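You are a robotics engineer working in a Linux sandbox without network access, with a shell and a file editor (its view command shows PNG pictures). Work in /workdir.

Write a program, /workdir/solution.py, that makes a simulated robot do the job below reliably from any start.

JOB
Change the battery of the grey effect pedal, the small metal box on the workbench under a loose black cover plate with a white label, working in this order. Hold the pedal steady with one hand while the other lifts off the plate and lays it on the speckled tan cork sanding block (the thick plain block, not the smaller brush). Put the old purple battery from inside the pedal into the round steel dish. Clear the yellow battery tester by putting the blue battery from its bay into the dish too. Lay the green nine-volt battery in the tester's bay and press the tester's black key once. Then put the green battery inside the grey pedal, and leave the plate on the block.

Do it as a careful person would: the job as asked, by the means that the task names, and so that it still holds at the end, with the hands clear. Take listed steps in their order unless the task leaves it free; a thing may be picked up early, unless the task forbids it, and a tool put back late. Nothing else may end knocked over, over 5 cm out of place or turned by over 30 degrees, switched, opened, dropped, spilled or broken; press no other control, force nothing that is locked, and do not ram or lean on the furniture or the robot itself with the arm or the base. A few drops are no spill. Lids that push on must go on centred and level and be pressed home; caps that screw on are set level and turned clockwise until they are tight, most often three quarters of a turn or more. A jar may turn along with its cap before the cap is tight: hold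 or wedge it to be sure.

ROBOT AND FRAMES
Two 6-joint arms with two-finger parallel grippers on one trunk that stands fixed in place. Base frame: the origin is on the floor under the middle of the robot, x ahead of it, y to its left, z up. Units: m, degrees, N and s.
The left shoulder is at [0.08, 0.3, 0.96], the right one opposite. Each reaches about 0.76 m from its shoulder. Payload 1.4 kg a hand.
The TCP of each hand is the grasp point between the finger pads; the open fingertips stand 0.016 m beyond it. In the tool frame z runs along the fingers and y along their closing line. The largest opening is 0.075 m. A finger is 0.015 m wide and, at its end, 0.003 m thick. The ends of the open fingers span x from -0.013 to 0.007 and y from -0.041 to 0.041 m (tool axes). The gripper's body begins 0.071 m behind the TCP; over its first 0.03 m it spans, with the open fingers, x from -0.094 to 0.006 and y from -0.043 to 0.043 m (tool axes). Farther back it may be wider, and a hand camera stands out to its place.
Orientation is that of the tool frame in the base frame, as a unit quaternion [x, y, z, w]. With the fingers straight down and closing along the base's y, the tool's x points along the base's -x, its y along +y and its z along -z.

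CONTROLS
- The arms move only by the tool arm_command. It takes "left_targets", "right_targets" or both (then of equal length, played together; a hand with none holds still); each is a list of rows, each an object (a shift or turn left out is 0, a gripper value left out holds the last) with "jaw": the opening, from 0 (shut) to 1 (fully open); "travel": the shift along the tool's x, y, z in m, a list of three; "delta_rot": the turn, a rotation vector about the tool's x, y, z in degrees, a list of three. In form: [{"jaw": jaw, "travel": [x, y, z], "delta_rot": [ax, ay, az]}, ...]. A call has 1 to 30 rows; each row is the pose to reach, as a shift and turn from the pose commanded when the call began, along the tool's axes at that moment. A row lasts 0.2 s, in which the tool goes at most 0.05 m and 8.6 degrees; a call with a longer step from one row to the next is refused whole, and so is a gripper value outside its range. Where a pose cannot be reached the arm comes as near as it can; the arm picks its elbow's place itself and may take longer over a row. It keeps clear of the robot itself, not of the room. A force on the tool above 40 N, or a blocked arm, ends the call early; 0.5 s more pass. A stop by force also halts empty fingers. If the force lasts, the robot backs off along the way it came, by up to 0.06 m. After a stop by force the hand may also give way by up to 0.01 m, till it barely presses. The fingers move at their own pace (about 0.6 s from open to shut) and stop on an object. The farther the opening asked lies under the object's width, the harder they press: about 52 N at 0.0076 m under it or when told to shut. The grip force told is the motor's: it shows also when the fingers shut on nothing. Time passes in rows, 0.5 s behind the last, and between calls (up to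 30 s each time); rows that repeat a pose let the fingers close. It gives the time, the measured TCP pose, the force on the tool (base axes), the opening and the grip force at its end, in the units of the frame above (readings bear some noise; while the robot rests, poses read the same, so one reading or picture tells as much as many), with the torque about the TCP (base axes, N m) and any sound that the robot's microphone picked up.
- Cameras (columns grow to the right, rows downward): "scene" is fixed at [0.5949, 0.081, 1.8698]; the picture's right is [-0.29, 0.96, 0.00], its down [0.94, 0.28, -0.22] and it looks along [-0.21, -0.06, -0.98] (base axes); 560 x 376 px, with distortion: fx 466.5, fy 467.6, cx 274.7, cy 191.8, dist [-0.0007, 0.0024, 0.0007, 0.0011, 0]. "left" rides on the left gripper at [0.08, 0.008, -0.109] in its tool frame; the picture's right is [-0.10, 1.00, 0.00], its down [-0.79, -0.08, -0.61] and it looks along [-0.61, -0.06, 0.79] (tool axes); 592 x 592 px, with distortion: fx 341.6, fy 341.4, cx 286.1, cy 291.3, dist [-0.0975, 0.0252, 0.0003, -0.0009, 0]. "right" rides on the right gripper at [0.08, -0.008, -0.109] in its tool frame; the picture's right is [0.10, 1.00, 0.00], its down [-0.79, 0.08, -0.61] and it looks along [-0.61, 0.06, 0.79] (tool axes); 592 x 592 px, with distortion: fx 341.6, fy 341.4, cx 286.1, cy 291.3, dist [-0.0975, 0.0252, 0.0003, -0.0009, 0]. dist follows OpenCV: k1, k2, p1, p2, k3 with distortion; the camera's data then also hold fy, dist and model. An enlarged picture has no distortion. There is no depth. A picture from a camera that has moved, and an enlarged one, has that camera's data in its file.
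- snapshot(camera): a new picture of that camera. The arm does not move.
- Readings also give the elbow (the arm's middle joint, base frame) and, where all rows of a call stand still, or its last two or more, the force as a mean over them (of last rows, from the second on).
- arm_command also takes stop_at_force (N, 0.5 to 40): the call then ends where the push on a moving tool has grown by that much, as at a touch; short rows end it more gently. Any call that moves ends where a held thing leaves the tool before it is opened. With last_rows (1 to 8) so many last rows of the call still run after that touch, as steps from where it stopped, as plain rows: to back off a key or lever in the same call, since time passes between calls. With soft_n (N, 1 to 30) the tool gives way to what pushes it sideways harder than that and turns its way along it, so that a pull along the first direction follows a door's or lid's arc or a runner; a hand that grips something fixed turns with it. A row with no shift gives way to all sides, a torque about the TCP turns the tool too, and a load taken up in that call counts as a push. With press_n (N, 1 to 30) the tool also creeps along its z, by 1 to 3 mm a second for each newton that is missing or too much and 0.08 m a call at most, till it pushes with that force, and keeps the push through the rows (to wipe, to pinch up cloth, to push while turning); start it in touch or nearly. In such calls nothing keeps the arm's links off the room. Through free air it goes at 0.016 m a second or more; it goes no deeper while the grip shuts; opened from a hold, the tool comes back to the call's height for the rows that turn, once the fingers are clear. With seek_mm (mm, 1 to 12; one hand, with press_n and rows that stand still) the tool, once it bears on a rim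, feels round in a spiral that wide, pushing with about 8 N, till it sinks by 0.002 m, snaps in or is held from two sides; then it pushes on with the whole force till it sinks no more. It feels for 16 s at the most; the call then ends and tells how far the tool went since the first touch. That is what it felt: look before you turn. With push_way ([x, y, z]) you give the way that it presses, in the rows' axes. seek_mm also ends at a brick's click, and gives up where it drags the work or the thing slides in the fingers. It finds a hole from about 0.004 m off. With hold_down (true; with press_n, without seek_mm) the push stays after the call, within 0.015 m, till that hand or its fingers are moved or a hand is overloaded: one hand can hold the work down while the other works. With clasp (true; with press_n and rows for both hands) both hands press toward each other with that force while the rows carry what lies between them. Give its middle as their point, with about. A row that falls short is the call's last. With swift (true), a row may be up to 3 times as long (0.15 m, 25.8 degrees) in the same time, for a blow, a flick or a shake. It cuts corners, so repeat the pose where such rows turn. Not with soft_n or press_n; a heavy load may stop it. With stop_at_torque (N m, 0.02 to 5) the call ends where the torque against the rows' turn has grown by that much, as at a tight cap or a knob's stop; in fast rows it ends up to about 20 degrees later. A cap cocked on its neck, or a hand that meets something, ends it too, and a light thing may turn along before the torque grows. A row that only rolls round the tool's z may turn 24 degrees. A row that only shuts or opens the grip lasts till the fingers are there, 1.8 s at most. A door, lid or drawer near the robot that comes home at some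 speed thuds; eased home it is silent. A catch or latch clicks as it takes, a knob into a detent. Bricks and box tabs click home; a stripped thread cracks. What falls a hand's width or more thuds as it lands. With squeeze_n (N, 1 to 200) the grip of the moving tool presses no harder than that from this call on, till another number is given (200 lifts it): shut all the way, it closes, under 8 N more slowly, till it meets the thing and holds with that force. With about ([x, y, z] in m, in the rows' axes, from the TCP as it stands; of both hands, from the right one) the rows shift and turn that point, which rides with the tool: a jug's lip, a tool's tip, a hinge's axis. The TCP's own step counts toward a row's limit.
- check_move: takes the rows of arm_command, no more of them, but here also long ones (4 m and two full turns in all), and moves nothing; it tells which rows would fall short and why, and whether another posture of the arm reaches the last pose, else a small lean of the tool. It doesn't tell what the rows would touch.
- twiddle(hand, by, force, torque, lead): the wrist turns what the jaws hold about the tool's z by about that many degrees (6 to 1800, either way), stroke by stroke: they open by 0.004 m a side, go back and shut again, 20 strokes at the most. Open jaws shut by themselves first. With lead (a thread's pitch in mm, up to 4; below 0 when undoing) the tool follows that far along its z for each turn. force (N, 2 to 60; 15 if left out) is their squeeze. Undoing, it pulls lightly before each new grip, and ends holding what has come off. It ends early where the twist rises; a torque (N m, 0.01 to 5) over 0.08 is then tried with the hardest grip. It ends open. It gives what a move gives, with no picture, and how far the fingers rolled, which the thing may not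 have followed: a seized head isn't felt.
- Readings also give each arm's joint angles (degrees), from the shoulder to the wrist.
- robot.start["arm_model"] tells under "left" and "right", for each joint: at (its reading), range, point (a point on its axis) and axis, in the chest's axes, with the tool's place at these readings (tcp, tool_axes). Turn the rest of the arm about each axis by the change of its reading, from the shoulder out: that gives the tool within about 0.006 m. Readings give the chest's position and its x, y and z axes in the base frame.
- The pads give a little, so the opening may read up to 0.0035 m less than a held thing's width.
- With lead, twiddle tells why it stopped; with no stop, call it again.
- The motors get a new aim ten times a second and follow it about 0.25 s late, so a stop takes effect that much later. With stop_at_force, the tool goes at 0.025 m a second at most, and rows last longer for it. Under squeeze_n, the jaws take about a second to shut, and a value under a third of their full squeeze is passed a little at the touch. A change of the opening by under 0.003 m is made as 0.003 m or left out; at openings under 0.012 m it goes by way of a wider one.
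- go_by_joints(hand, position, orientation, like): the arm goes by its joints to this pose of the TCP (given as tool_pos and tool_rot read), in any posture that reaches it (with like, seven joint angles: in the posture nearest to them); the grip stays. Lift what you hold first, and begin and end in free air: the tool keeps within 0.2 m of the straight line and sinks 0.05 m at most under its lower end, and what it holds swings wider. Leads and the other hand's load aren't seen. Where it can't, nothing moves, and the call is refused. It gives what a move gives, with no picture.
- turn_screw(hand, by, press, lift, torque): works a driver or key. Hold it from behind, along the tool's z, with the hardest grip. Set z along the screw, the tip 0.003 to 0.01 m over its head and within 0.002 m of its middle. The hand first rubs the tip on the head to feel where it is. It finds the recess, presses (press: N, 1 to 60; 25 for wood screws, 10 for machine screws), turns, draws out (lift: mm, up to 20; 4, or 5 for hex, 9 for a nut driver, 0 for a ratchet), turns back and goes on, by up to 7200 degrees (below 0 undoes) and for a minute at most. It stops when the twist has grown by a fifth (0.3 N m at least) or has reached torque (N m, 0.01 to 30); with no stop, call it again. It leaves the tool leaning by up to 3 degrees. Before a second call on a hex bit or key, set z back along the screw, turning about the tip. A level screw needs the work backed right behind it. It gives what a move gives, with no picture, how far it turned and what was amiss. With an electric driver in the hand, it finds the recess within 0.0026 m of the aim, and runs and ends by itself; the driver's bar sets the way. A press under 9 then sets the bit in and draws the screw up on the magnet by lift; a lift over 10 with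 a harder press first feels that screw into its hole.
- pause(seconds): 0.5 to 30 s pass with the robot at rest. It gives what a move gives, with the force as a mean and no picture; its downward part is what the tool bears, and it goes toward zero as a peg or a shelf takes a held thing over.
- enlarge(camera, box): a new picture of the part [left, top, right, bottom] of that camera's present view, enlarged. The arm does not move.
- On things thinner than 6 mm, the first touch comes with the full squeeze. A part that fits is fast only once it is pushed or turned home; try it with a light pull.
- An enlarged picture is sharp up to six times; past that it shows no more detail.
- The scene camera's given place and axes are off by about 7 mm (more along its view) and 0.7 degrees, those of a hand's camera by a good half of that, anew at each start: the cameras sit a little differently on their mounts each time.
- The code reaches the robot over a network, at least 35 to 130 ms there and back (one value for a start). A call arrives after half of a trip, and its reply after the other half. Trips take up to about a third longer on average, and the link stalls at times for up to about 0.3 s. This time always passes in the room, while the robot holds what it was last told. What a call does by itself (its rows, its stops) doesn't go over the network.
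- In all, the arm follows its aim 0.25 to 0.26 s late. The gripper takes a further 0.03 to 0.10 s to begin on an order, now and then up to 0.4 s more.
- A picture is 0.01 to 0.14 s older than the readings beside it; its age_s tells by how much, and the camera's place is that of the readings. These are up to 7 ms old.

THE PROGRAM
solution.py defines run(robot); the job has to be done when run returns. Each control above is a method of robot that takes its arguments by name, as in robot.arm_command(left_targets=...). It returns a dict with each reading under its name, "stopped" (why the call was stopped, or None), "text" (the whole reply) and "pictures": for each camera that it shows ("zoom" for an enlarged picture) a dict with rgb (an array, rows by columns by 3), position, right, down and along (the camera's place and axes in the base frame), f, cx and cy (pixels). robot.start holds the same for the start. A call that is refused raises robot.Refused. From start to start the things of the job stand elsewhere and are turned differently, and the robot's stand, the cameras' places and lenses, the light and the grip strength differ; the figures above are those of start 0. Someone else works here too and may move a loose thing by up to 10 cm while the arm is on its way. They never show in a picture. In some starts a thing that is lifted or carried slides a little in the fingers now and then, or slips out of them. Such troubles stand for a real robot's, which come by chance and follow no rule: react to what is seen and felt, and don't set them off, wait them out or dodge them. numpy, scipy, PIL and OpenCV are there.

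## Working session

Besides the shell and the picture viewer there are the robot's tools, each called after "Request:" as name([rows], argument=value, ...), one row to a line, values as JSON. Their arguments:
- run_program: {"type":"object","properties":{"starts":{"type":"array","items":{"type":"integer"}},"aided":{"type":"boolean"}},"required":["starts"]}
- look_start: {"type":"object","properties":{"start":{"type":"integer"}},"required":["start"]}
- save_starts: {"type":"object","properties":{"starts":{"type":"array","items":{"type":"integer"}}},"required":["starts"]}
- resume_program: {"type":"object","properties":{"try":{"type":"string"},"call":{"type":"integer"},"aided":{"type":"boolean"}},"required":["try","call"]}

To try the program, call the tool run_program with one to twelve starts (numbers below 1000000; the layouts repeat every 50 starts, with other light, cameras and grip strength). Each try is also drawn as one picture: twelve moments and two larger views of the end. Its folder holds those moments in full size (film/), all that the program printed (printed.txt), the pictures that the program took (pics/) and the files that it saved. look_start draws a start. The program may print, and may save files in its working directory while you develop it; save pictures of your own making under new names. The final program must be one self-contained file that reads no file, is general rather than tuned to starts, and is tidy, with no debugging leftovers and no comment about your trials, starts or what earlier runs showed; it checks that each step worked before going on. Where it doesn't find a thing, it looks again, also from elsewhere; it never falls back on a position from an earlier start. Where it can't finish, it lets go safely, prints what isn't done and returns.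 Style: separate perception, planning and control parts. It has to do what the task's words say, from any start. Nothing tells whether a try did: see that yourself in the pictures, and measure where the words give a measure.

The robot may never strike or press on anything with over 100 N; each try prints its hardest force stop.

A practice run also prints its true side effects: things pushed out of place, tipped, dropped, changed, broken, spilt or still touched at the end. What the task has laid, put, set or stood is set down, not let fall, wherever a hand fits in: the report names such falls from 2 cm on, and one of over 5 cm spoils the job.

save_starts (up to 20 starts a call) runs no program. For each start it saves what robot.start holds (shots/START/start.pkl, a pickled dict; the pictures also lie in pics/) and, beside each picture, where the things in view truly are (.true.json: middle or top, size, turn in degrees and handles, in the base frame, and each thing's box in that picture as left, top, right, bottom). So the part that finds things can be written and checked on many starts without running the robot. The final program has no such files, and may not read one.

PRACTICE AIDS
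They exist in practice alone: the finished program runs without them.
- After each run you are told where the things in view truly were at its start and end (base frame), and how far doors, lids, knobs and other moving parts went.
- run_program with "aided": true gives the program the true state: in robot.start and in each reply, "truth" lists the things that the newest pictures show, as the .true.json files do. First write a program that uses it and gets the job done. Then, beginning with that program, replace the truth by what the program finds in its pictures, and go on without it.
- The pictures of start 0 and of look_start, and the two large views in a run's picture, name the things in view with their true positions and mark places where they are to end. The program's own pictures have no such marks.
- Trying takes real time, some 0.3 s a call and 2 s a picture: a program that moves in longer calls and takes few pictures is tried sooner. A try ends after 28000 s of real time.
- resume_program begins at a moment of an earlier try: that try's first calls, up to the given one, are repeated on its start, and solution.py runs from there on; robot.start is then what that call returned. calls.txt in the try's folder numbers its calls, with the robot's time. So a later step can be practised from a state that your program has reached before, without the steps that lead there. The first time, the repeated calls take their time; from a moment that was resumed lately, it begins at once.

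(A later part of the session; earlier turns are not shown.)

```bash
cd /workdir; cat src/64_lookout.py src/41_goals.py
```

```text
# ======================================================================================
# Control: both hands, and getting the cameras to where they see
# ======================================================================================

class Crew:
    """The two hands, which keep out of each other's way."""

    def __init__(self, robot, planner):
        self.planner, self.holder = planner, None
        self.left, self.right = self.hands = Hand(robot, "left"), Hand(robot, "right")

    def free(self):
        return [hand for hand in self.hands if hand is not self.holder]

    def idle(self):
        return [hand for hand in self.free() if hand.load is None]

    def carrier(self):
        return next((hand for hand in self.hands if hand.load is not None), None)

    def fixed(self):
        """The hand that stays where it is, as an obstacle."""
        return [self.holder.obstacle()] if self.holder else []

    def screens(self, hand):
        return [other.obstacle() for other in self.hands if other is not hand]

    def travel(self, hand, q):
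        """Over everything to a place above `q`, once the other hand is out of the way."""
        self.park(*(other for other in self.idle() if other is not hand))
        self._travel(hand, q)

    def _travel(self, hand, q):
        route = self.planner.route(hand, q, self.screens(hand))
        hand.follow(route, 0.15 if hand.load is None else 0.11)

    def park(self, *hands):
        for hand in hands:
            rest = Pose((0.27, 0.34 * hand.sign, 1.06), lean(0, 15))
            if hand.pose.gap(rest)[0] > 0.04:
                self._travel(hand, hand.angles(rest))

    def withdraw(self, hand):
        """Straight up till the fingers and their load are over the things around them."""
        height = self.planner.headroom(hand.pose, hand.tip_balls())
        if height > 0:
            hand.rise(height + 2 * MM)


class Lookout:
    """Takes pictures and keeps the scene and the hands' calibrations up to date."""

    SWEEP = [(0.44, 0.12), (0.44, -0.12), (0.56, 0.2), (0.56, -0.2), (0.42, 0.32), (0.42, -0.32),
             (0.54, 0.02), (0.54, -0.02), (0.64, 0.3), (0.64, -0.3), (0.62, 0.08), (0.62, -0.08)]

    def __init__(self, robot, scene, planner, crew):
        self.robot, self.scene, self.planner, self.crew = robot, scene, planner, crew
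        self.gains, self.last = None, None

    def look(self, hand, *wanted):
        """One picture from a hand: it places the hand, its load and the things in view.

        Gives the things that it shows; those `wanted` or missing are sought all over it.
        """
        scene, view, screens = self.scene, hand.view(), self.crew.screens(hand)
        if hand.load is not None:
            hand.check_grip(view, scene.standing())
            screens.append(hand.load)
        camera_spread = hand.calibration.expect(hand.drive.q, view.pose)
        fit, seen, missing = scene.track(view, camera_spread, screens)
        camera, found = fit.camera if fit else view.pose, []
        for thing in scene.things:
            if thing in missing:
                thing.doubt, thing.trust = thing.doubt + ROUGH, min(thing.trust, 0.62)
            quality = fit.quality(thing) if thing in seen else 0.0
            if thing in missing or thing in wanted and (not quality or max(quality, thing.trust) < 0.86):
                least = min(0.85, max(thing.trust, 0.62 * (thing not in wanted)) + 0.05)
                found.append(scene.find(thing, view, camera, screens, max(least, quality + 0.05)))
        if any(found):
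            fit, seen, _ = scene.track(view, camera_spread, screens)
        if fit:
            hand.calibration.learn(hand.drive.q, fit)
            self.last = view, fit.camera
        if hand.load is not None:
            hand.load.pose = hand.pose @ hand.grip.inverse()
        return seen

    def survey(self):
        """A picture from the fixed camera, with the idle hands out of it; gives what it shows."""
        scene = self.scene
        self.crew.park(*self.crew.idle())
        view = View(self.robot.snapshot(camera="scene")["pictures"]["scene"],
                    1.0 if self.gains is None else self.gains)
        for hand in self.crew.hands:
            hand.hide_in(view)
        if self.gains is None:
            self.gains = view.balance()
        fit, seen, _ = scene.track(view, spread(3 * MM, 0.2), close=False)
        camera = fit.camera if fit else view.pose
        if len(self.crew.idle()) == 2:
            self.planner.places = scene.bare_places(view, camera)
        return seen + [thing for thing in scene.exposed() if thing not in seen
                       and scene.find(thing, view, camera, least=0.68 * thing.measured)]

    def look_at(self, point, thing, distance, swing=0.0, hand=None):
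        """Look at a point with the given hand or the nearer one; tells if the thing is seen.

        Where no arm gets that close, it looks from farther off.
        """
        carrier = self.crew.carrier()
        viewers = sorted([carrier] if carrier else self.crew.free(),
                         key=lambda h: (h is not hand, -h.sign * point[1]))
        for farther, viewer in itertools.product((0, 0.04, 0.08, 0.13), viewers):
            q = self.planner.viewpoint(viewer, point, distance + farther, swing, self.crew.fixed())
            if q is not None:
                self.crew.travel(viewer, q)
                return thing in self.look(viewer, thing)
        return False

    def inspect(self, thing, hand=None):
        """Measure a thing from close by, seeking it all over the bench if need be."""
        for point, distance, swing in self._leads(thing):
            thing.trust = 0.0
            if self.look_at(point, thing, distance, swing, hand):
                if (np.linalg.norm(thing.pose.p - point) < 0.04 and distance < 0.15
                        or self.look_at(thing.pose.p, thing, 0.105, 0.0, hand)):
                    if thing in self.scene.batteries:
                        self.scene.read_print(thing, *self.last)
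                    return
        raise Stuck(f"the {thing.name} cannot be found")

    def _leads(self, thing):
        """Points to look at, each with a distance and a swing of the hand."""
        if thing.pose is not None:
            yield thing.pose.p, 0.105, 0
            thing.doubt = thing.doubt + ROUGH
        self.survey()
        for distance, swing in ((0.105, 0), (0.13, 50), (0.09, -50)):
            if thing.pose is not None:
                yield thing.pose.p, distance, swing
        for swing, (x, y) in itertools.product((0, 45), self.SWEEP):
            yield np.array([x, y, BENCH]), 0.16, swing

    def get_ready(self):
        """Raise the hands, find the things from above, and calibrate each hand's camera."""
        crew = self.crew
        for hand in crew.hands:
            if hand.pose.p[2] < 0.98:
                hand.go(Pose((0.28, 0.3 * hand.sign, 1.0), lean(0, 4)), 0.12)
        self.survey()
        for hand in crew.hands:
            for x, y in ((0.46, 0.1), (0.5, 0.24), (0.46, 0.34)):
                crew.travel(hand, self.planner.viewpoint(hand, np.array([x, y * hand.sign, BENCH]), 0.16))
                if hand.calibrate_mount():
                    break
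            self.look(hand)


# ======================================================================================
# Planning: where things are to go
# ======================================================================================

class Goal:
    """Where a thing may be set down, in the frame of an anchor, and whether it is there.

    It may be let go tilted (degrees) or a little high (mm), at a cost. `flat` asks for a thing
    that lies on its broad face.
    """

    tilts, drops, tolerance, flat = (-16, -8, 8, 16), (0, 3, 6), 1.0 * MM, False

    def __init__(self, scene, anchor):
        self.scene, self.anchor, self._spots = scene, anchor, None

    def forget(self):
        self._spots = None

    def spots(self, thing):
        """Costs and poses of the thing at the moment of letting go."""
        if self._spots is None:
            costs, spots = [], []
            leans = [(0, 0), *itertools.product(self.tilts, (0, 1))]
            for (cost, rest), (tilt, axis) in itertools.product(self.rests(thing), leans):
                spot = rest @ Pose(R=turn(upright(thing.at(rest))[0].R[:, axis], tilt))
                sunk = lowest(thing.shape.balls, rest) - lowest(thing.shape.balls, spot)
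                costs += [cost + (tilt / 12) ** 2 + drop / 6 for drop in self.drops]
                spots += [spot.raised(sunk + drop * MM) for drop in self.drops]
            self._spots = np.array(costs), Pose.stack(spots)
        return self._spots

    @staticmethod
    def lying(thing, x, y, floor, yaw):
        """The thing with the same face up as now, and its length turned by `yaw`."""
        axes, half = upright(thing)
        length = axes.R[np.argmax(np.abs(axes.R[:, :2]) @ half[:2]), :2]
        yaw -= math.degrees(math.atan2(length[1], length[0]))
        return Pose((x, y, floor + half[2]), turn(Z, yaw)) @ axes.inverse()

    def crowding(self, thing, rest, room):
        """A cost that grows as the thing comes within `room` of others."""
        gap = clearance(thing.shape.balls, self.anchor.pose @ rest,
                        self.scene.standing(thing, self.anchor), room, floor=False)
        return 2 * (1 - gap / room) ** 2 if gap > 2 * MM else np.inf

    def offset(self, thing):
        return self.anchor.pose.local(thing.pose.p)


class OnBlock(Goal):
    tilts, drops, tolerance = (-5, 5), (0,), 2.0 * MM

    def rests(self, thing):
        for yaw, x, y in itertools.product(range(0, 360, 30), (0, -10, 10), (0, -3, 3)):
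            rest = self.lying(thing, x * MM, y * MM, self.anchor.shape.extent[2], yaw)
            cost = (yaw % 180 > 0) * 2.5 + abs(x) / 12 + abs(y) / 8 + self.crowding(thing, rest, 0.01)
            if cost < np.inf:
                yield cost, rest

    def met(self, thing):
        return (np.abs(self.offset(thing) - Z * 0.0165) < [0.03, 0.018, 0.006]).all()


class InDish(Goal):
    drops, tolerance = (0,), 3 * MM

    def rests(self, thing):
        places = [(0, 0)] + [26 * MM * turn(Z, angle)[:2, 0] for angle in range(0, 360, 45)]
        for (x, y), yaw in itertools.product(places, range(0, 360, 30)):
            rest = self.lying(thing, x, y, DishShape.BOTTOM * MM, yaw)
            far = np.linalg.norm(rest(thing.shape.balls[:, :3])[:, :2], axis=1).max()
            cost = (max(0, 1 - (DishShape.FLOOR * MM - far) / 0.012) + 1.5 * (x == y == 0)
                    + self.crowding(thing, rest, 0.015))
            if cost < np.inf:
                yield cost, rest

    def met(self, thing):
        offset = self.offset(thing)
        return np.linalg.norm(offset[:2]) < DishShape.FLOOR * MM - 0.006 and offset[2] < 0.02


class InBay(Goal):
    tilts, flat = (-7, 7), True

    def rests(self, thing):
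        """Best with the terminals toward the tester's contacts."""
        return [(0.0, self.lying(thing, *BAY, 0)), (9.0, self.lying(thing, *BAY, 180))]

    def met(self, thing):
        return (np.abs(self.offset(thing) - BAY - Z * 0.0085) < [0.007, 0.007, 0.003]).all()


class InPedal(Goal):
    flat = True

    def rests(self, thing):
        """Best the same way round as the old battery lay."""
        return [(cost + abs(skew) / 10, self.lying(thing, *COMPARTMENT, yaw + skew))
                for cost, yaw in ((0.0, -90), (1.0, 90)) for skew in (0, -10, 10, -20, 20)]

    def met(self, thing):
        return (np.abs(self.offset(thing) - Z * 0.002) < [0.05, 0.026, 0.008]).all()


class OnBench(Goal):
    """Bare places (cost, xy, yaw) at which to change the grip or the hand."""

    tilts, drops, tolerance = (-8, 8), (0,), 3 * MM

    def __init__(self, scene, places):
        super().__init__(scene, Thing("bench", None, Pose(Z * BENCH)))
        self.places = places

    def rests(self, thing):
        for cost, xy, yaw in self.places:
            rest = self.lying(thing, *xy, 0, yaw)
            cost += self.crowding(thing, rest, 0.012)
            if cost < np.inf:
                yield cost, rest


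class RolledFlat(OnBench):
    """Bare places at which to lay a thing that stands on a narrow face onto a broad one."""

    tilts = (-28, -14, 14, 28)

    def rests(self, thing):
        for side in (0, 180):
            yield from super().rests(thing.at(Pose(thing.pose.p, turn(X, side))))
```

```bash
cd /workdir; cat src/20_shapes.py; cat dev/t42.py dev/fn.sh dev/t25.py
```

```text
# ======================================================================================
# Shapes of the things and of the hand (mm, about each thing's middle)
# ======================================================================================

def _chroma(weights):
    return lambda rgb: 3 * (rgb @ np.float32(weights)) / (rgb.sum(-1) + 45)


def _light(rgb):
    return rgb.mean(-1) / (0.35 * rgb.mean() + 35)


def _cork(rgb):
    """Brightness with the dark specks of cork filled in."""
    return cv2.morphologyEx(_light(rgb), cv2.MORPH_CLOSE,
                            cv2.getStructuringElement(cv2.MORPH_ELLIPSE, (7, 7)))


def _speckle(rgb):
    """Where a tan surface is rough in all directions, as cork is and wood grain is not."""
    shade, bends = np.log(rgb[..., 2] + 20), []
    for step in ((2, 0), (0, 2), (1, 1), (1, -1)):
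        beside = np.roll(shade, step, (0, 1)) + np.roll(shade, np.negative(step), (0, 1))
        bends.append(cv2.GaussianBlur(np.abs(2 * shade - beside), (0, 0), 1.5))
    rough, tan = np.min(bends, 0), ramp(CHANNELS["warm"](rgb), 0.3, 0.6)
    usual = np.median(rough[tan >= min(0.5, tan.max())])
    mask = cv2.morphologyEx(np.float32(ramp(rough / (usual + 1e-6), 1.7, 3.0) * tan),
                            cv2.MORPH_CLOSE, np.ones((7, 7)))
    mask = cv2.erode(cv2.medianBlur(mask, 5), np.ones((3, 3)))
    return cv2.GaussianBlur(mask, (0, 0), 0.8) + 0.5 * _cork(rgb)


# Picture channels, each scaled so that a clear edge is a step of about 1.
CHANNELS = {
    "light": _light,
    "cork": _cork,
    "speckle": _speckle,
    "backdrop": lambda rgb: (2 * rgb[..., 0] - rgb[..., 2]) / (0.7 * rgb.mean() + 70),
    "warm": _chroma([2.0, 0.0, -2.0]),
    "yellow": _chroma([0.0, 2.0, -2.0]),
    "green": _chroma([-1.0, 1.3, -0.3]),
    "blue": _chroma([-0.7, -0.3, 1.0]),
    "purple": _chroma([0.4, -1.8, 1.4]),
}
CHANNEL_NAMES = list(CHANNELS)

# The bench's wood (red, green, blue), and each battery's range of hue and least saturation.
WOOD = np.array([1.25, 1.0, 0.71])
TINTS = {"green": (128, 190, 0.10), "blue": (205, 237, 0.22), "purple": (243, 320, 0.15)}


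def tint(rgb, colour):
    """How much each pixel has of a battery's colour, from 0 to 1."""
    hue, saturation, value = np.moveaxis(cv2.cvtColor(rgb, cv2.COLOR_RGB2HSV), -1, 0)
    low, high, least = TINTS[colour]
    return (ramp(saturation * value / (value + 12), 0.6 * least, 1.4 * least)
            * ramp(hue, low - 5, low + 5) * ramp(hue, high + 5, high - 5))


# The floor of the tester's bay, the top of its key, and the floor of the pedal's compartment.
BAY, KEY, COMPARTMENT = np.array([(-26, -18, 1), (35, -18.2, 18), (29, 0, -8)]) * MM


def within(xs, ys):
    return lambda x, y: (x >= xs[0]) & (x <= xs[1]) & (y >= ys[0]) & (y <= ys[1])


def around(half_x, half_y):
    return within((-half_x, half_x), (-half_y, half_y))


def disc(radius):
    return lambda x, y: np.hypot(x, y) <= radius


class Shape:
    """What a thing looks like (edges, patches on its top) and the room that it takes (boxes)."""

    STEP = 3.0

    def __init__(self, period=180, colour=None):
        """`period`: the turn (degrees) after which the top view is about the same again."""
        self.period, self.colour = period, colour
        self.twins = [Pose()] + [Pose(X * -3 * MM * bool(colour), turn(Z, 180))] * (period == 180)
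        self.rows, self.patches, self.boxes = [], [], []
        self.side_rows = self.middles = self.halves = self.extent = self.foot = self.balls = None

    def edge(self, a, b, face, side, channel, sign, radius=None):
        a, b = np.array(a, float), np.array(b, float)
        count = max(1, round(np.linalg.norm(b - a) / self.STEP))
        for share in (np.arange(count) + 0.5) / count:
            self.rows.append(np.r_[(a + (b - a) * share) * MM, unit(b - a), face, side,
                                   -1.0 if radius is None else radius * MM,
                                   CHANNEL_NAMES.index(channel), sign])
        return self

    def line(self, a, b, z, channel, sign):
        """A level line; the channel changes by `sign` from its left to its right."""
        side = unit(np.array([b[1] - a[1], a[0] - b[0], 0.0]))
        return self.edge((*a, z), (*b, z), Z, side, channel, sign)

    def rectangle(self, xs, ys, z, channel, sign, corner=1.0):
        """A level rectangle; the channel changes by `sign` from inside to outside."""
        corners = np.array([(xs[0], ys[0]), (xs[1], ys[0]), (xs[1], ys[1]), (xs[0], ys[1])], float)
        for a, b in zip(corners, np.roll(corners, -1, 0)):
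            self.line(a + unit(b - a) * corner, b - unit(b - a) * corner, z, channel, sign)
        return self

    def circle(self, x, y, z, radius, channel, sign):
        count = int(np.clip(2 * np.pi * radius / self.STEP, 10, 90))
        angles = np.linspace(0, 2 * np.pi, count + 1)
        ring = np.c_[x + radius * np.cos(angles), y + radius * np.sin(angles)]
        for a, b in zip(ring, ring[1:]):
            self.line(a, b, z, channel, sign)
        return self

    def outline(self, xs, ys, zs, radius, channel, sign, corner=None):
        """The silhouette of a box with rounded edges (`corner`: radius of the upright ones)."""
        limits, axes = np.array([xs, ys, zs], float), np.eye(3)
        corner = radius if corner is None else corner
        for k in range(3):
            i, j = (k + 1) % 3, (k + 2) % 3
            r, trim = (corner, radius) if k == 2 else (radius, corner)
            for si, sj in itertools.product((-1, 1), repeat=2):
                a = np.zeros(3)
                a[i], a[j] = limits[i, int(si > 0)] - si * r, limits[j, int(sj > 0)] - sj * r
                self.edge(a + axes[k] * (limits[k, 0] + trim), a + axes[k] * (limits[k, 1] - trim),
                           axes[i] * si, axes[j] * sj, channel, sign, r)
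        return self

    def patch(self, look, weight, area, hole=None):
        """Part of the top view that has (weight > 0) or lacks a look; areas test x, y."""
        self.patches.append((look, weight, area, hole or (lambda x, y: x != x)))
        return self

    def box(self, xs, ys, zs):
        self.boxes.append(np.array([xs, ys, zs], float).T * MM)
        return self

    def done(self):
        self.rows = np.array(self.rows)
        boxes = np.array(self.boxes).reshape(-1, 2, 3)
        self.middles, self.halves = boxes.mean(1), (boxes[:, 1] - boxes[:, 0]) / 2
        self.extent, self.foot = np.abs(boxes).max((0, 1), initial=0), -boxes[..., 2].min(initial=0)
        grid = np.array(list(itertools.product(np.linspace(-1, 1, 9), np.linspace(-1, 1, 5), (-1, 1))))
        self.balls = np.c_[grid * self.extent, np.zeros(len(grid))]
        return self

    def distance(self, points):
        """Signed distance of points (in the thing's frame) from its solid parts."""
        over = np.abs(points[:, None] - self.middles) - self.halves
        return (np.linalg.norm(np.maximum(over, 0), axis=2) + np.minimum(over.max(2), 0)).min(1)

    def blocks(self, eye, points, swell):
        """Which of the sight lines from eye to points pass through the solid parts, swollen."""
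        ray = (points - eye)[:, None]
        ray = np.where(np.abs(ray) < 1e-9, 1e-9, ray)
        core = np.maximum(self.halves + swell, 0.2 * MM)
        a, b = (self.middles - core - eye) / ray, (self.middles + core - eye) / ray
        enter, leave = np.minimum(a, b).max(2), np.maximum(a, b).min(2)
        return ((enter < leave) & (enter > 0) & (enter < 1)).any(1)


class DishShape(Shape):
    RIM, FLOOR, TOP, BOTTOM, WALL = 75.0, 62.0, 21.0, -7.5, 5.0

    def distance(self, points):
        flat, half = np.c_[np.hypot(points[:, 0], points[:, 1]), points[:, 2]] / MM, self.WALL / 2
        section = np.array([(0, self.BOTTOM - half), (self.FLOOR + half, self.BOTTOM - half),
                            (self.RIM - half, self.TOP - half)])
        nearest = []
        for a, way in zip(section, np.diff(section, axis=0)):
            share = np.clip((flat - a) @ way / (way @ way), 0, 1)
            nearest.append(np.linalg.norm(flat - a - share[:, None] * way, axis=1))
        return (np.min(nearest, 0) - half) * MM

    def blocks(self, eye, points, swell):
        heights = np.linspace(self.BOTTOM + 1, self.TOP - 1, 12) * MM
        share = (heights - eye[2]) / np.minimum(points[:, 2:] - eye[2], -1e-6)
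        reach = np.linalg.norm(eye[:2] + share[..., None] * (points - eye)[:, None, :2], axis=2)
        inside = reach < np.linspace(self.FLOOR + 1.5, self.RIM - 3, 12) * MM
        return (inside & (share < 1)).any(1) & (~inside & (share < 1)).any(1)


def plate_shape():
    shape = Shape().rectangle((-35, 35), (-15.7, 15.7), 2.8, "light", -1)
    for s in (1, -1):
        shape.line((-50 * s, -34.8 * s), (50 * s, -34.8 * s), 1.8, "light", 1)
        shape.line((58.8 * s, -25.5 * s), (58.8 * s, 25.5 * s), 1.8, "light", 1)
    for sx, sy in itertools.product((1, -1), repeat=2):
        shape.circle(54.8 * sx, 30.8 * sy, 1.5, 1.6, "light", 1)
    shape.patch("dark", 0.7, around(56, 32), around(38, 19)).patch("dark", -0.5, around(33, 13))
    shape.patch("pale", 0.3, around(33, 13)).patch("dark", -0.3, around(70, 46), around(62, 38))
    return shape.box((-60, 60), (-36, 36), (-1.5, 1.5)).done()


def pedal_shape():
    shape = Shape().outline((-61, 61), (-37, 37), (-11, 24), 0.8, "warm", 1, corner=5)
    shape.rectangle((-58, 58), (-34, 34), 24, "light", 1, corner=4)
    for s in (1, -1):
        shape.box(sorted((58 * s, 61 * s)), (-37, 37), (-11, 24))
        shape.box((-61, 61), sorted((34 * s, 37 * s)), (-11, 24))
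    shape.patch("wood", -1, around(59, 35)).patch("wood", 1, around(78, 54), around(66, 42))
    shape.box((-32, -16), (-43, -37), (-10, 6))
    return shape.box((-61, 61), (-37, 37), (-11, -8)).box((-55, 55), (-31, 31), (-24, -11)).done()


def tester_shape():
    shape = Shape(360).rectangle((-48.5, 1.5), (8.6, 30.6), 13.6, "light", -1)
    shape.rectangle((-51.8, 4.8), (6.1, 33), 13.4, "yellow", 1, corner=2)
    shape.circle(35, -18.2, 17, 7.8, "yellow", 1)
    shape.outline((-59.6, 60.1), (-40.3, 39.7), (-11, 13), 2.5, "yellow", -1)
    # Along the bay and the key the case is lower than its overall box.
    shape.rows = [r for r in shape.rows if r[12] < 0 or r[1] > 0 or r[2] < 0]
    shape.patch("yellow", 1, around(58, 38), within((-56, 6), (-36, 34)))
    shape.patch("yellow", -0.5, within((-50, 3), (7, 32)))
    shape.patch("yellow", -0.7, around(72, 52), around(63, 43))
    shape.box((-60, 60), (-40, 40), (-13, 1)).box((-60, 60), (-1, 40), (1, 13))
    shape.box((1, 60), (-35, -1), (1, 13)).box((27, 43), (-26, -10), (13, 18))
    return shape.box((-60, 18), (-40, -35), (1, 9)).box((-60, -55), (-35, -1), (1, 9)).done()


def block_shape():
    """From above its bright top tells best, from low down its rough silhouette."""
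    side = Shape().outline((-55, 55), (-31, 31), (-15, 15), 2.0, "speckle", -1)
    # Smooth sandpaper covers the lower part of the long sides.
    side.rows = [r for r in side.rows if r[2] > 0 or abs(r[4]) > 0.5]
    for s in (1, -1):
        side.edge((-53, 31 * s, 2), (53, 31 * s, 2), s * Y, -Z, "speckle", -1)
    shape = Shape().rectangle((-54.5, 54.5), (-30.5, 30.5), 14, "cork", -1, corner=4)
    shape.side_rows = np.array(side.rows)
    shape.patch("speckled", 1, around(52, 28)).patch("speckled", -1, around(70, 46), around(59, 35))
    return shape.box((-55, 55), (-31, 31), (-15, 15)).done()


def dish_shape():
    shape = DishShape(1).circle(0, 0, DishShape.TOP, DishShape.RIM + 0.5, "warm", 1)
    shape.patch("pale", 1, disc(72)).patch("pale", -1, disc(92), disc(78))
    return shape.box((-75, 75), (-75, 75), (-21, 21)).done()


def battery_shape(colour):
    """The terminals are at the +x end, the print on the +z face."""
    shape = Shape(colour=colour).outline((-24, 21), (-13, 13), (-8.5, 8.5), 2.0, colour, -1)
    shape.patch(colour, 1.3, within((-23, 20), (-12, 12)))
    shape.patch(colour, -1.3, within((-34, 31), (-23, 23)), within((-26, 23), (-15, 15)))
    return shape.box((-24, 24), (-13, 13), (-8.5, 8.5)).done()


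def fingers_shape(opening):
    """The outlines of both fingertips as the hand's camera sees them, in the tool frame."""
    shape = Shape()
    shape.STEP = 1.2
    for s in (1, -1):
        def at(x, y, z):
            return x, s * (opening / MM / 2 + y), z
        for a, b, side in ((at(6.5, 3.2, 13), at(6.5, 6.8, -12), s * Y),
                           (at(6.0, 0.3, 15.8), at(6.0, 2.5, 15.8), Z),
                           (at(5.0, 0, 16), at(-4, 0, 16), -s * Y),
                           (at(-6, 0, 15), at(-28, 0.5, -9), -s * Y)):
            shape.edge(a, b, X, side, "backdrop", 1)
    return shape.done()


"""When do the pedal, tester, dish and block truly move, and during which approach?"""
import pickle,glob,re,sys,numpy as np
np.set_printoptions(suppress=True,precision=0,linewidth=200)
for pat in sys.argv[1:]:
  for f in sorted(glob.glob(f'/workdir/runs/{pat}/looks.pkl')):
    run=f.split('/')[-2]; D=pickle.load(open(f,'rb')); L=[l for l in D['looks'] if 'n' in l]
    lines=open(f.replace('looks.pkl','trace.txt')).read().split('\n'); ctx={}; cur=''; hist=[]
    for ln in lines:
        if ln.startswith(' approach'): cur=re.sub(r'at \[.*?\]','',ln[10:]).replace(' battery','')
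        m=re.match(r'  (look|survey) #(\d+)',ln)
        if m: ctx[int(m[2])]=cur
    for a,b in zip(L,L[1:]):
        for n in ('pedal','tester','block','dish'):
            if n in a['truth'] and n in b['truth']:
                d=(np.array(b['truth'][n]['centre'])-a['truth'][n]['centre'])*1e3; y=(b['truth'][n]['yaw']-a['truth'][n]['yaw']+180)%360-180
                if np.linalg.norm(d)>4.5 or abs(y)>3.5: print(run,f"#{a['n']}-{b['n']}",n,d[:2],'%d deg'%y,'|',ctx.get(a['n']))
    del D
f () 
{ 
    grep -v "^   #" $1/trace.txt | sed -n "$2" | python3 -c "
import sys,re
keep=sys.argv[1].split(',')
for l in sys.stdin:
    l=l.rstrip()
    if l.startswith(('  look','  survey')):
        h=re.match(r'  (look #\d+ \w+ \S+ corr \[.*?\]|survey #\d+ \S+)',l); parts=[p for p in l[h.end():].strip().split(' | ') if p[:3] in keep]; l=re.sub(r'\s+',' ',h.group(1)+' '+' | '.join(parts))
    print(l[:200])" $3
}
from replay import *
import replay as rp,time
for run in sys.argv[1:]:
    D=load(run); ns=[l['n'] for l in D['looks'] if 'n' in l and not l['opened'] and all(t[1] is not None for t in l['things'][:5])]
    job,L,by=rebuild(D,ns[3]); P=job.planner; s=job.scene; g=OnBlock(s,s.block); t=time.time()
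    r=P.hold_and_pick(job.crew.hands,g); builtins.print(run,s.pedal.pose.p*1e3,'%.1f'%(time.time()-t),*['\n    '+rp._mv(m) for m in r or []], r and P.run_up(r[1])*1e3)
```

```bash
cd /workdir/runs; for r in 019_* 020_* 021_* 025_*; do echo "$r: $(grep -A14 -m1 'approach.*pedal' $r/trace.txt | grep -v '^  look' | grep -v '^   #' | grep -E 'approach|lower|jaws' | head -4 | cut -c1-130 | tr '\n' ';')"; done
```

```text
019_start15:  approach right pedal cost 0.99 at [515.4 -39.  934.3] yaw 90 pitch 50 roll 0 open 18;  lowered; off by [-0.6  1.3 -0.8] () {'slack': 0.0025}; approach left plate cost 0.78 at [376.8 -12.  937.3] yaw -1 pitch 20 roll 0 open 75;
019_start16:  approach right pedal cost 1.06 at [532.1 -28.5 934.3] yaw 91 pitch 50 roll -0 open 18;  lowered; off by [-0.1  0.5 -2.3] () {'slack': 0.0025}; approach left plate cost 0.86 at [393.   -3.1 937.3] yaw -0 pitch 20 roll 0 open 75;
019_start17:  approach right pedal cost 1.04 at [537.4  10.4 934.3] yaw 89 pitch 50 roll 0 open 18;  lowered; off by [-1.   0.1 -5.2] () {'slack': 0.0025}; approach left plate cost 0.78 at [399.8  39.2 937.3] yaw -1 pitch 20 roll 0 open 75;
019_start18:  approach right pedal cost 1.17 at [527.1 -12.3 933.5] yaw 90 pitch 55 roll 0 open 18;  lowered; off by [ 1.2 -0.2  1.5] () {'slack': 0.0025}; approach left plate cost 0.86 at [390.6  -1.5 937.2] yaw -1 pitch 25 roll 0 open 75;
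019_start19:  approach right pedal cost 0.99 at [472.3 -52.5 934.3] yaw 91 pitch 50 roll -0 open 18;  lowered; off by [ 0.4 -0.1 -0.5] () {'slack': 0.0025}; approach left plate cost 0.96 at [334.6 -27.3 937.1] yaw -1 pitch 15 roll 0 open 75;
019_start20:  approach right pedal cost 1.05 at [479.2 -49.6 934.3] yaw 90 pitch 50 roll -0 open 18;  lowered; off by [-0.7  1.   0.7] () {'slack': 0.0025}; approach left plate cost 0.78 at [341.3 -22.1 937.3] yaw -1 pitch 20 roll 0 open 75;
019_start21:  approach right pedal cost 1.06 at [495.9 -52.8 934.3] yaw 91 pitch 50 roll -0 open 18;  lowered; off by [0.4 0.6 0.8] () {'slack': 0.0025}; approach left plate cost 0.74 at [357.6 -26.2 937.1] yaw 1 pitch 15 roll 0 open 75;
019_start7:  approach right pedal cost 1.17 at [530.2 -32.8 933.5] yaw 91 pitch 55 roll 0 open 18;  lowered; off by [ 0.2 -0.3 -0.6] () {'slack': 0.0025}; approach left plate cost 0.84 at [391.6 -14.4 937.3] yaw -0 pitch 20 roll 0 open 75;
020_start22:  approach right pedal cost 1.04 at [525.9 -85.  934.3] yaw 90 pitch 50 roll 0 open 18;  lowered; off by [ 1.6  0.2 -0.2] () {'slack': 0.0025}; approach left plate cost 0.98 at [387.2 -58.1 937.1] yaw -0 pitch 30 roll 0 open 75;
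020_start23:  approach right pedal cost 0.65 at [471.4   8.8 935.8] yaw 90 pitch 35 roll -0 open 18;
020_start24:  approach right pedal cost 1.00 at [525.6 -45.5 934.3] yaw 90 pitch 50 roll 0 open 18;  lowered; off by [-0.6  0.2 -0.9] () {'slack': 0.0025}; approach left plate cost 0.95 at [387.6 -18.6 937.3] yaw -1 pitch 20 roll 0 open 75;
020_start25:  approach right pedal cost 2.14 at [558.4 -24.1 936.9] yaw 53 pitch 45 roll 0 open 22;  lowered; off by [-0.1  0.1 -1.3] () {'slack': 0.0025}; approach left plate cost 1.89 at [425.2  18.9 936.8] yaw -1 pitch 35 roll 0 open 75;
020_start26:  approach right pedal cost 0.99 at [528.5 -43.5 934.3] yaw 90 pitch 50 roll -0 open 18;  lowered; off by [ 0.4  0.5 -1.5] () {'slack': 0.0025}; approach left plate cost 1.09 at [390.4 -16.9 937.3] yaw -1 pitch 20 roll 0 open 75;
020_start27:  approach right pedal cost 1.02 at [516.3 -31.8 934.3] yaw 90 pitch 50 roll 0 open 18;  lowered; off by [ 0.8  0.1 -3.6] () {'slack': 0.0025}; approach left plate cost 0.88 at [377.7  -5.7 937.3] yaw 0 pitch 20 roll 0 open 75;
020_start28:  approach right pedal cost 1.00 at [531.5 -62.5 934.3] yaw 90 pitch 50 roll -0 open 18;  lowered; off by [-1.5 -1.6 -0.6] () {'slack': 0.0025}; approach left plate cost 0.78 at [393.  -35.  937.3] yaw -1 pitch 20 roll 0 open 75;
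020_start29:  approach right pedal cost 1.17 at [532.8 -40.7 933.5] yaw 90 pitch 55 roll 0 open 18;  lowered; off by [ 0.4 -0.3 -0.4] () {'slack': 0.0025}; approach left plate cost 0.78 at [394.5 -28.6 937.3] yaw -1 pitch 20 roll 0 open 75;
020_start30:  approach right pedal cost 2.02 at [569.2  -0.6 935.4] yaw 53 pitch 40 roll 0 open 22;  lowered; off by [ 1.4  2.2 -4.9] () {'slack': 0.0025}; approach left plate cost 1.63 at [435.6  44.7 936.8] yaw -2 pitch 35 roll 0 open 75;
021_start31:  approach right pedal cost 2.93 at [566.1 -24.8 934.9] yaw 61 pitch 45 roll 0 open 26;  lowered; off by [ 1.9  0.6 -0.5] () {'slack': 0.0025}; approach left plate cost 1.58 at [431.2  17.5 936.8] yaw -1 pitch 35 roll 0 open 75;
021_start32:  approach right pedal cost 2.13 at [568.5 -67.4 936.3] yaw 53 pitch 50 roll 0 open 22;  lowered; off by [-0.1  0.2  2.5] () {'slack': 0.0025}; approach left plate cost 1.54 at [435.2 -23.2 936.8] yaw -3 pitch 35 roll 0 open 75;
021_start33:  approach right pedal cost 2.98 at [575.9 -18.2 934.9] yaw 61 pitch 45 roll 0 open 26;  lowered; off by [ 0.7  0.8 -0.3] () {'slack': 0.0025}; approach left plate cost 1.11 at [441.9  25.2 937.1] yaw -1 pitch 30 roll 0 open 75;
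021_start34:  approach right pedal cost 1.17 at [515.7 -17.2 933.5] yaw 90 pitch 55 roll -0 open 18;  lowered; off by [-0.4 -0.5  1.3] () {'slack': 0.0025};
021_start35:  approach right pedal cost 3.39 at [571.3 -66.7 935.5] yaw 61 pitch 55 roll 0 open 22;  lowered; off by [0.2 0.4 0.6] () {'slack': 0.0025}; approach left plate cost 1.56 at [439.1 -21.  937.2] yaw -1 pitch 25 roll 0 open 75;
021_start36:  approach right pedal cost 0.99 at [528.7 -42.8 934.3] yaw 90 pitch 50 roll -0 open 18;  lowered; off by [ 0.3 -0.1 -3.2] () {'slack': 0.0025}; approach left plate cost 1.04 at [390.3 -15.3 937.2] yaw -1 pitch 25 roll 0 open 75;
021_start37:  approach right pedal cost 3.22 at [560.1  -1.8 933.5] yaw 62 pitch 55 roll 0 open 26;  lowered; off by [-0.5 -0.7  1.6] () {'slack': 0.0025}; approach left plate cost 0.99 at [425.5  38.1 937.1] yaw -1 pitch 30 roll 0 open 75;
021_start38:  approach right pedal cost 2.03 at [581.9 -11.3 935.4] yaw 54 pitch 40 roll 0 open 22;  lowered; off by [ 1.9  0.8 -3.1] () {'slack': 0.0025}; approach left plate cost 1.90 at [447.   27.9 936.8] yaw 1 pitch 35 roll 0 open 75;
021_start39:  approach right pedal cost 3.38 at [568.  -90.3 933.5] yaw 62 pitch 55 roll 0 open 26;  lowered; off by [-1.2  0.3 -0.1] () {'slack': 0.0025}; approach left plate cost 1.78 at [432.7 -48.1 936.8] yaw 0 pitch 35 roll 0 open 75;
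025_start12:  approach right pedal cost 1.57 at [532.6   0.8 933.5] yaw 90 pitch 55 roll 0 open 18;  lowered; off by [1.7 0.9 6.3] () {'slack': 0.0025};
025_start31:  approach right pedal cost 2.95 at [566.  -24.8 934.9] yaw 61 pitch 45 roll 0 open 26;
025_start32:  approach right pedal cost 2.15 at [568.6 -67.5 936.3] yaw 52 pitch 50 roll 0 open 22;  lowered; off by [-0.6 -0.3 -0.4] () {'slack': 0.0025}; approach left plate cost 1.57 at [435.5 -23.1 936.8] yaw -2 pitch 35 roll 0 open 75;
025_start33:  approach right pedal cost 2.98 at [575.7 -18.8 936.9] yaw 61 pitch 45 roll 0 open 26;  lowered; off by [ 1.1  0.8 -1.8] () {'slack': 0.0025}; approach left plate cost 1.09 at [442.1  25.5 937.1] yaw -1 pitch 30 roll 0 open 75;
025_start35:  approach right pedal cost 3.40 at [571.4 -67.  935.5] yaw 61 pitch 55 roll 0 open 22;  lowered; off by [1.1 0.5 0.6] () {'slack': 0.0025}; approach left plate cost 1.70 at [439.1 -22.  937.2] yaw -1 pitch 25 roll 0 open 75;
025_start37:  approach right pedal cost 3.19 at [560.2  -2.5 933.5] yaw 61 pitch 55 roll 0 open 26;  lowered; off by [0.  0.3 1.5] () {'slack': 0.0025}; approach left plate cost 1.00 at [426.   38.8 937.1] yaw -1 pitch 30 roll 0 open 75;
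025_start39:  approach right pedal cost 3.33 at [568.  -90.3 933.5] yaw 62 pitch 55 roll 0 open 26;  lowered; off by [0.7 0.3 2.5] () {'slack': 0.0025};
025_start4:  approach right pedal cost 2.82 at [ 574.7 -103.6  935.5] yaw 53 pitch 55 roll 0 open 22;  lowered; off by [-0.5 -0.1  0. ] () {'slack': 0.0025}; approach left plate cost 4.62 at [441.9 -61.9 936.8] yaw -1 pitch 35 roll 0 open 75;
```

```bash
cd /workdir; cat dev/dbg.py | head -150; cat src/40_arm_model.py
```

```text
# ---- debugging harness (not part of the final program)
import pickle, time, traceback, builtins
np.set_printoptions(suppress=True,precision=1,linewidth=200)
_out=open('trace.txt','w')
def note(*a): builtins.print(*a,file=_out,flush=True)
_NAMES={'grey effect pedal':'pedal','pedal base plate':'plate','battery tester':'tester','sanding block':'block','steel parts dish':'dish','old nine-volt battery':'purple battery','blue nine-volt battery':'blue battery','green nine-volt battery':'green battery'}
class Spy:
    def __init__(s,robot): s.r=robot; s.start=robot.start; s.Refused=robot.Refused; s.n=0; s.truth={}; s.pic=None; s.views=[]
    def __getattr__(s,n):
        def f(**k):
            r=getattr(s.r,n)(**k); s.n+=1
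            for t in r.get('truth',[]) or []:
                if t['name'] in _NAMES: s.truth[_NAMES[t['name']]]=t
            if r.get('pictures'): s.pic=list(r['pictures'].values())[0]; s.picn=s.n
            if n=='arm_command':
                h='left' if 'left_targets' in k else 'right'; rows=k[h+'_targets']
                extra=[f'{kk}={str(v)[:160]}' for kk,v in r.items() if v and not kk.startswith(('left_','right_','chest','text','pictures','clock','truth','left joints','right joints'))]
                note(f"   #{s.n} t={r['clock']:.0f} {h} rows={len(rows)}",f"jaw={rows[-1]['jaw']*75:.1f}" if 'jaw' in rows[-1] else '',np.array(r[h+'_tool_pos'])*1e3,'w=%.1f g=%.0f F='%(r[h+'_gripper_width']*1e3,r[h+'_gripper_force']),np.array(r[h+'_contact_force']),*extra)
            return r
        return f
def _ypr(T):
    y=T.R[:,1]; yaw=math.degrees(math.atan2(-y[0],y[1])); f=turn(Z,yaw)[:,0]; z=T.R[:,2]
    return f'yaw {yaw:.0f} pitch {math.degrees(math.atan2(z@f,-z[2])):.0f} roll {math.degrees(math.asin(y[2])):.0f}'
def _mv(m):
    if m is None: return 'None'
    T=m.anchor.pose@m.tool
    return f'{m.hand.side} {m.anchor.name} cost {m.cost:.2f} at {T.p*1e3} {_ypr(T)} open {m.opening*1e3:.0f}'
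def _wrap(cls,name,before=None,after=None):
    f=getattr(cls,name)
    def g(self,*a,**k):
        if before: before(self,*a,**k)
        t=time.process_time(); r=f(self,*a,**k)
        if after: after(self,r,time.process_time()-t,*a,**k)
        return r
    setattr(cls,name,g)
_fits=[]
for _n in('search','refine'): _wrap(Fit,_n,after=lambda f,r,t,*a,**k:_fits.append(f) if not _fits or _fits[-1] is not f else None)
def _draw(job,tag):
    if not _fits: return
    im=np.uint8(255*(_fits[-1].view.rgb[:,:,::-1]/255)**0.8); im[_fits[-1].view.covered]//=2; im=cv2.resize(im,None,fx=1.5,fy=1.5,interpolation=cv2.INTER_CUBIC); done=set()
    for f in _fits[::-1]:
        for t,e in zip(f.things,f.edges()):
            if t.name in done or not len(e): continue
            done.add(t.name); o,s=e.match(f.view,2)
            for p,oo,ss in zip(e.pixels,o,s):
                q=(p+.5)*1.5-.5; cv2.circle(im,(int(q[0]*16),int(q[1]*16)),16,(0,255,0) if ss>.5 and abs(oo)<1.5 else (0,0,255),-1,cv2.LINE_AA,4)
    cv2.imwrite(f'v{job.robot.picn:03d}_{tag}.jpg',im,[1,88])
def _things(job,seen):
    Q={}
    for f in _fits:
        for t in f.things:
            if t.name in f.matched: Q[t.name]=(f.quality(t),f.seen[t.name])
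    o=[]
    for t in job.scene.things:
        if t.name in Q:
            tr=job.robot.truth.get(t.name); e=''
            if tr and t.pose is not None: e=f" e{(t.pose.p-tr['centre'])*1e3}{wrap(t.pose.yaw-tr['yaw'],360 if 'batt' in t.name else 180):.0f}" if t.name!='dish' else f" e{(t.pose.p-tr['centre'])*1e3}"
            o.append(f"{t.name[:3]}{'' if t in seen else '*' if t.held else '?'} {Q[t.name][0]:.2f}/{Q[t.name][1]}{e}")
    return ' | '.join(o)
_looks=[]
def _save(L,kind,hand,w):
    def P(p): return None if p is None else (p.p.copy(),p.R.copy())
    _looks.append(dict(kind=kind,side=hand and hand.side,wanted=[t.name for t in w],opened=not L.scene.covered(L.scene.pedal),things=[(t.name,P(t.pose),t.doubt.copy(),t.held) for t in L.scene.things],trust={t.name:t.trust for t in L.scene.things},
        hands={h.side:dict(q=h.drive.q.copy(),opening=h.drive.opening,state=h.calibration.state.copy(),cov=h.calibration.cov.copy(),last=h.calibration.last,mount=P(h.mount),gains=h.gains,load=h.load and h.load.name,grip=P(h.grip),firm=P(h.firm_grip)) for h in L.crew.hands},gains=L.gains))
def _keep(L):
    p=dict(L.robot.pic); p['rgb']=cv2.imencode('.jpg',p['rgb'][:,:,::-1],[1,97,cv2.IMWRITE_JPEG_SAMPLING_FACTOR,cv2.IMWRITE_JPEG_SAMPLING_FACTOR_444])[1]
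    _looks[-1].update(pic=p,n=L.robot.picn,truth=dict(L.robot.truth),after=[(t.name,t.pose and (t.pose.p,t.pose.R)) for t in L.scene.things])
def _prelook(job,hand,*w): _fits.clear(); hand.before=hand.pose; _save(job,'look',hand,w)
def _look(job,seen,t,hand,*w):
    note(f'  look #{job.robot.picn} {hand.side} {t:.1f}s/m{hand.calibration.spare(hand.pose):.0f} corr',hand.before.twist_to(hand.pose)*np.r_[[1e3]*3,[57.3]*3],_things(job,seen)); _draw(job,hand.side); _keep(job)
    if hand.load is not None: G=hand.grip.inverse(); note('     grip',G.p*1e3,'SLID' if hand.grip is hand.firm_grip else '',_ypr(hand.pose),'load tilt',np.degrees(np.arcsin(hand.load.pose.R[2,:2])))
_wrap(Lookout,'look',_prelook,_look)
_wrap(Lookout,'survey',lambda j:(_fits.clear(),j.crew.park(*j.crew.idle()),_save(j,'survey',None,())),lambda j,seen,t:(note(f'  survey #{j.robot.picn} {t:.1f}s',_things(j,seen)),_draw(j,'scene'),_keep(j)))
_wrap(Hand,'calibrate_mount',lambda h:_fits.clear(),lambda h,r,t:note('  mount',h.side,r,h.mount.p*1e3,_fits[-1].quality(_fits[-1].things[0])))
_wrap(Hand,'steer',lambda h,g,tol:note('  steer miss',h.miss(g)*[1e3,1e3,1e3,1],'angle %.1f'%h.pose.gap(g)[1]))
_wrap(Hand,'lower',None,lambda h,r,t,p,*a,**k:note('  lowered; off by',(h.pose.p-p)*1e3,a,k))
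_wrap(Job,'approach',lambda j,m,*a,**k:note(' approach',_mv(m)))
_wrap(Planner,'next_carry',None,lambda j,r,t,*a:note(f' plan {t:.1f}s',r and (_mv(r[0]),'->',r[1].anchor.name,getattr(r[1],'places',[''])[0])))
_wrap(Job,'move',lambda j,t,*a,**k:note('MOVE',t.name))
_wrap(Lookout,'inspect',lambda j,t,*a,**k:note('INSPECT',t.name))
def print(*a): builtins.print(*a); note('PRINT',*a)
def main(spy): Job(spy).run()
def run(robot):
    t=time.time(); spy=Spy(robot)
    try: main(spy)
    except Exception: note(traceback.format_exc()); builtins.print(traceback.format_exc()[-500:])
    pickle.dump(dict(start={k:v for k,v in robot.start.items() if k!='pictures'},looks=_looks),open('looks.pkl','wb'))
    note('TRUTH',*[f"{k[:3]} {np.array(v['centre'])*1e3} yaw {v.get('yaw')} tilt {v.get('tilt')};" for k,v in spy.truth.items()])
    builtins.print('real time %.0f'%(time.time()-t))
# ======================================================================================
# Planning: the arm's geometry
# ======================================================================================

class Kinematics:
    """A turret, three pitch joints in one plane, a wrist that swings out of it, and a roll."""

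    def __init__(self, model, chest):
        self.joints = [k for k, axis in enumerate(model["axis"]) if np.linalg.norm(axis) > 0.5]
        self.at = np.array(model["at"])[self.joints]
        self.limits = np.array(model["range"])[self.joints]
        self.points = chest(np.array(model["point"])[self.joints])
        self.axes = unit(np.array(model["axis"])[self.joints] @ chest.R.T)
        self.tool = chest @ Pose(model["tcp"],
                                 Rotation.from_matrix(np.array(model["tool_axes"]).T).as_matrix())
        wrist = self.points[5] + self.axes[5] * (self.axes[5] @ (self.points[4] - self.points[5]))
        self.wrist_in_tool = self.tool.local(wrist)
        outward = np.cross(self.axes[1], Z)
        shoulder, elbow, knuckle, centre = (
            complex((p - self.points[0]) @ outward, p[2]) for p in (*self.points[1:4], wrist))
        self.shoulder, self.links = shoulder, np.array([elbow - shoulder, knuckle - elbow])
        self.last_link = centre - knuckle
        self.signs = np.array([np.sign(self.axes[0, 2]), 1, 1, 1,
                               np.sign(np.cross(self.axes[4], self.tool.R[:, 2]) @ self.axes[1]),
                               np.sign(self.axes[5] @ self.tool.R[:, 2])])
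        self.pitch_at = np.angle(complex(self.tool.R[:, 2] @ outward, self.tool.R[2, 2]))
        self.zero = self._angles(self.tool.p[None], self.tool.R[None])[0][0]

    def forward(self, q):
        """The tool's pose, and a point on each joint's axis with that axis."""
        moved, points, axes = Pose(), [], []
        for point, axis, angle in zip(self.points, self.axes, q - self.at):
            points.append(moved(point))
            axes.append(moved.R @ axis)
            R = turn(axis, angle)
            moved = moved @ Pose(point - R @ point, R)
        return moved @ self.tool, np.array(points), np.array(axes)

    def slopes(self, q):
        """The tool's pose, and its twist for a degree of each joint."""
        tool, points, axes = self.forward(q)
        return tool, np.radians(np.vstack([np.cross(axes, tool.p - points).T, axes.T]))

    def spine(self, q):
        """Points along the middle of the arm from the elbow to the wrist, and of the hand."""
        tool, points, _ = self.forward(q)
        wrist = tool(self.wrist_in_tool)
        return (np.vstack([np.linspace(points[2], points[3], 12), np.linspace(points[3], wrist, 4)]),
                np.linspace(wrist, tool([-0.015, 0, -0.06]), 6))

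    def jostling(self, q, obstacles):
        """The cost of coming near the other arm, which the robot would not allow."""
        others = [thing.spine for thing in obstacles if thing.spine]
        if not others:
            return 0.0
        arm, hand = self.spine(q)
        gap = min(min(cdist(np.vstack([arm, hand]), a).min(), cdist(arm, h).min()) for a, h in others)
        return (max(0.0, 0.17 - gap) / 0.015) ** 2 if gap > 0.138 else np.inf

    def _angles(self, p, R):
        wrist = p + R @ self.wrist_in_tool
        flat = (wrist - self.points[0]) * [1, 1, 0]
        outward = unit(flat)
        normal, along = np.cross(Z, outward), R[:, :, 2]
        pitch = np.arctan2(along[:, 2], (along * outward).sum(1))
        span = (np.linalg.norm(flat, axis=1) + 1j * wrist[:, 2] - self.shoulder
                - self.last_link * np.exp(1j * (pitch - self.pitch_at)))
        a, b = np.abs(self.links)
        cosine = (np.abs(span) ** 2 + a * a - b * b) / (2 * a * np.abs(span))
        upper = a * np.exp(1j * (np.angle(span) + np.arccos(np.clip(cosine, -1, 1))))
        first, second = -np.angle(upper), -np.angle(span - upper)
        hinge = np.cross(along, normal)
        angles = np.stack([np.arctan2(outward[:, 1], outward[:, 0]), first, second - first,
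                           -pitch - second, np.arcsin((along * normal).sum(1)),
                           np.arctan2((hinge * R[:, :, 1]).sum(1), -(hinge * R[:, :, 0]).sum(1))], 1)
        return np.degrees(angles), np.abs(cosine) - 1

    def inverse(self, p, R):
        """Joint angles for arrays of poses, and how many degrees each keeps from its limits."""
        angles, excess = self._angles(p, R)
        middle = self.limits.mean(1)
        q = middle + wrap(self.at + self.signs * (angles - self.zero) - middle)
        margin = np.minimum(q - self.limits[:, 0], self.limits[:, 1] - q).min(1)
        return q, np.minimum(margin, -excess * 600)


def finger_section(z):
    """Back edge (x) and thickness of a finger at z along the tool, in mm."""
    return (np.interp(z, [-55, -48, -32, 16], [-94, -72, -49, -5]),
            np.interp(z, [-62, -14, 16], [23, 7, 3]))


@functools.lru_cache(64)
def hand_balls(opening, side):
    """Balls (x, y, z, radius) that cover a hand, in its tool frame; the fingers are points."""
    half, balls = opening / MM / 2, []
    for z in (*np.arange(16, -21, -3), -26, -33, -40, -48, -55, -62, -71):
        back, thick = finger_section(z)
        for x, y, s in itertools.product(np.linspace(6.5, back, 3 if z > -10 else 5),
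                                         (0, thick), (1, -1)):
            balls.append((x, s * (half + y), z, 0))
    balls += [(x, y, -84, 16) for x in np.linspace(-80, -8, 5) for y in np.linspace(-34, 34, 4)]
    balls += [(-44, 0, z, 36) for z in (-115, -145, -175, -205)]
    balls += [(x, 0, -124, 12) for x in (0, 20, 40, 60)] + [(88, 8 * side, -122, 22)]
    return np.array(balls) * MM


def clearance(balls, pose, things, cap=0.03, floor=True):
    """The least gap between balls carried at `pose` and the things or the bench."""
    points, radii = pose(balls[:, :3]), balls[:, 3]
    gap = min(cap, (points[:, 2] - radii).min() - BENCH) if floor else cap
    for thing in things:
        local = thing.pose.local(points)
        near = (np.abs(local) < thing.shape.extent + (radii + gap)[:, None]).all(1) if gap > 0 else []
        if np.any(near):
            gap = min(gap, (thing.shape.distance(local[near]) - radii[near]).min())
    return gap


def hand_shape(opening, side):
    """A hand as boxes, for the other hand to keep away from."""
    half, shape = opening / MM / 2, Shape()
    for low, high in ((-4, 16), (-18, -4), (-32, -18), (-46, -32), (-72, -46)):
        back, thick = finger_section(low)
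        shape.box((back, 6.5), (-half - thick, half + thick), (low, high))
    shape.box((-96, 8), (-50, 50), (-100, -70))
    shape.box((-85, -5), (-40, 40), (-260, -100)).box((-5, 70), (-10, 10), (-136, -112))
    return shape.box((68, 108), (8 * side - 20, 8 * side + 20), (-142, -102)).done()
```

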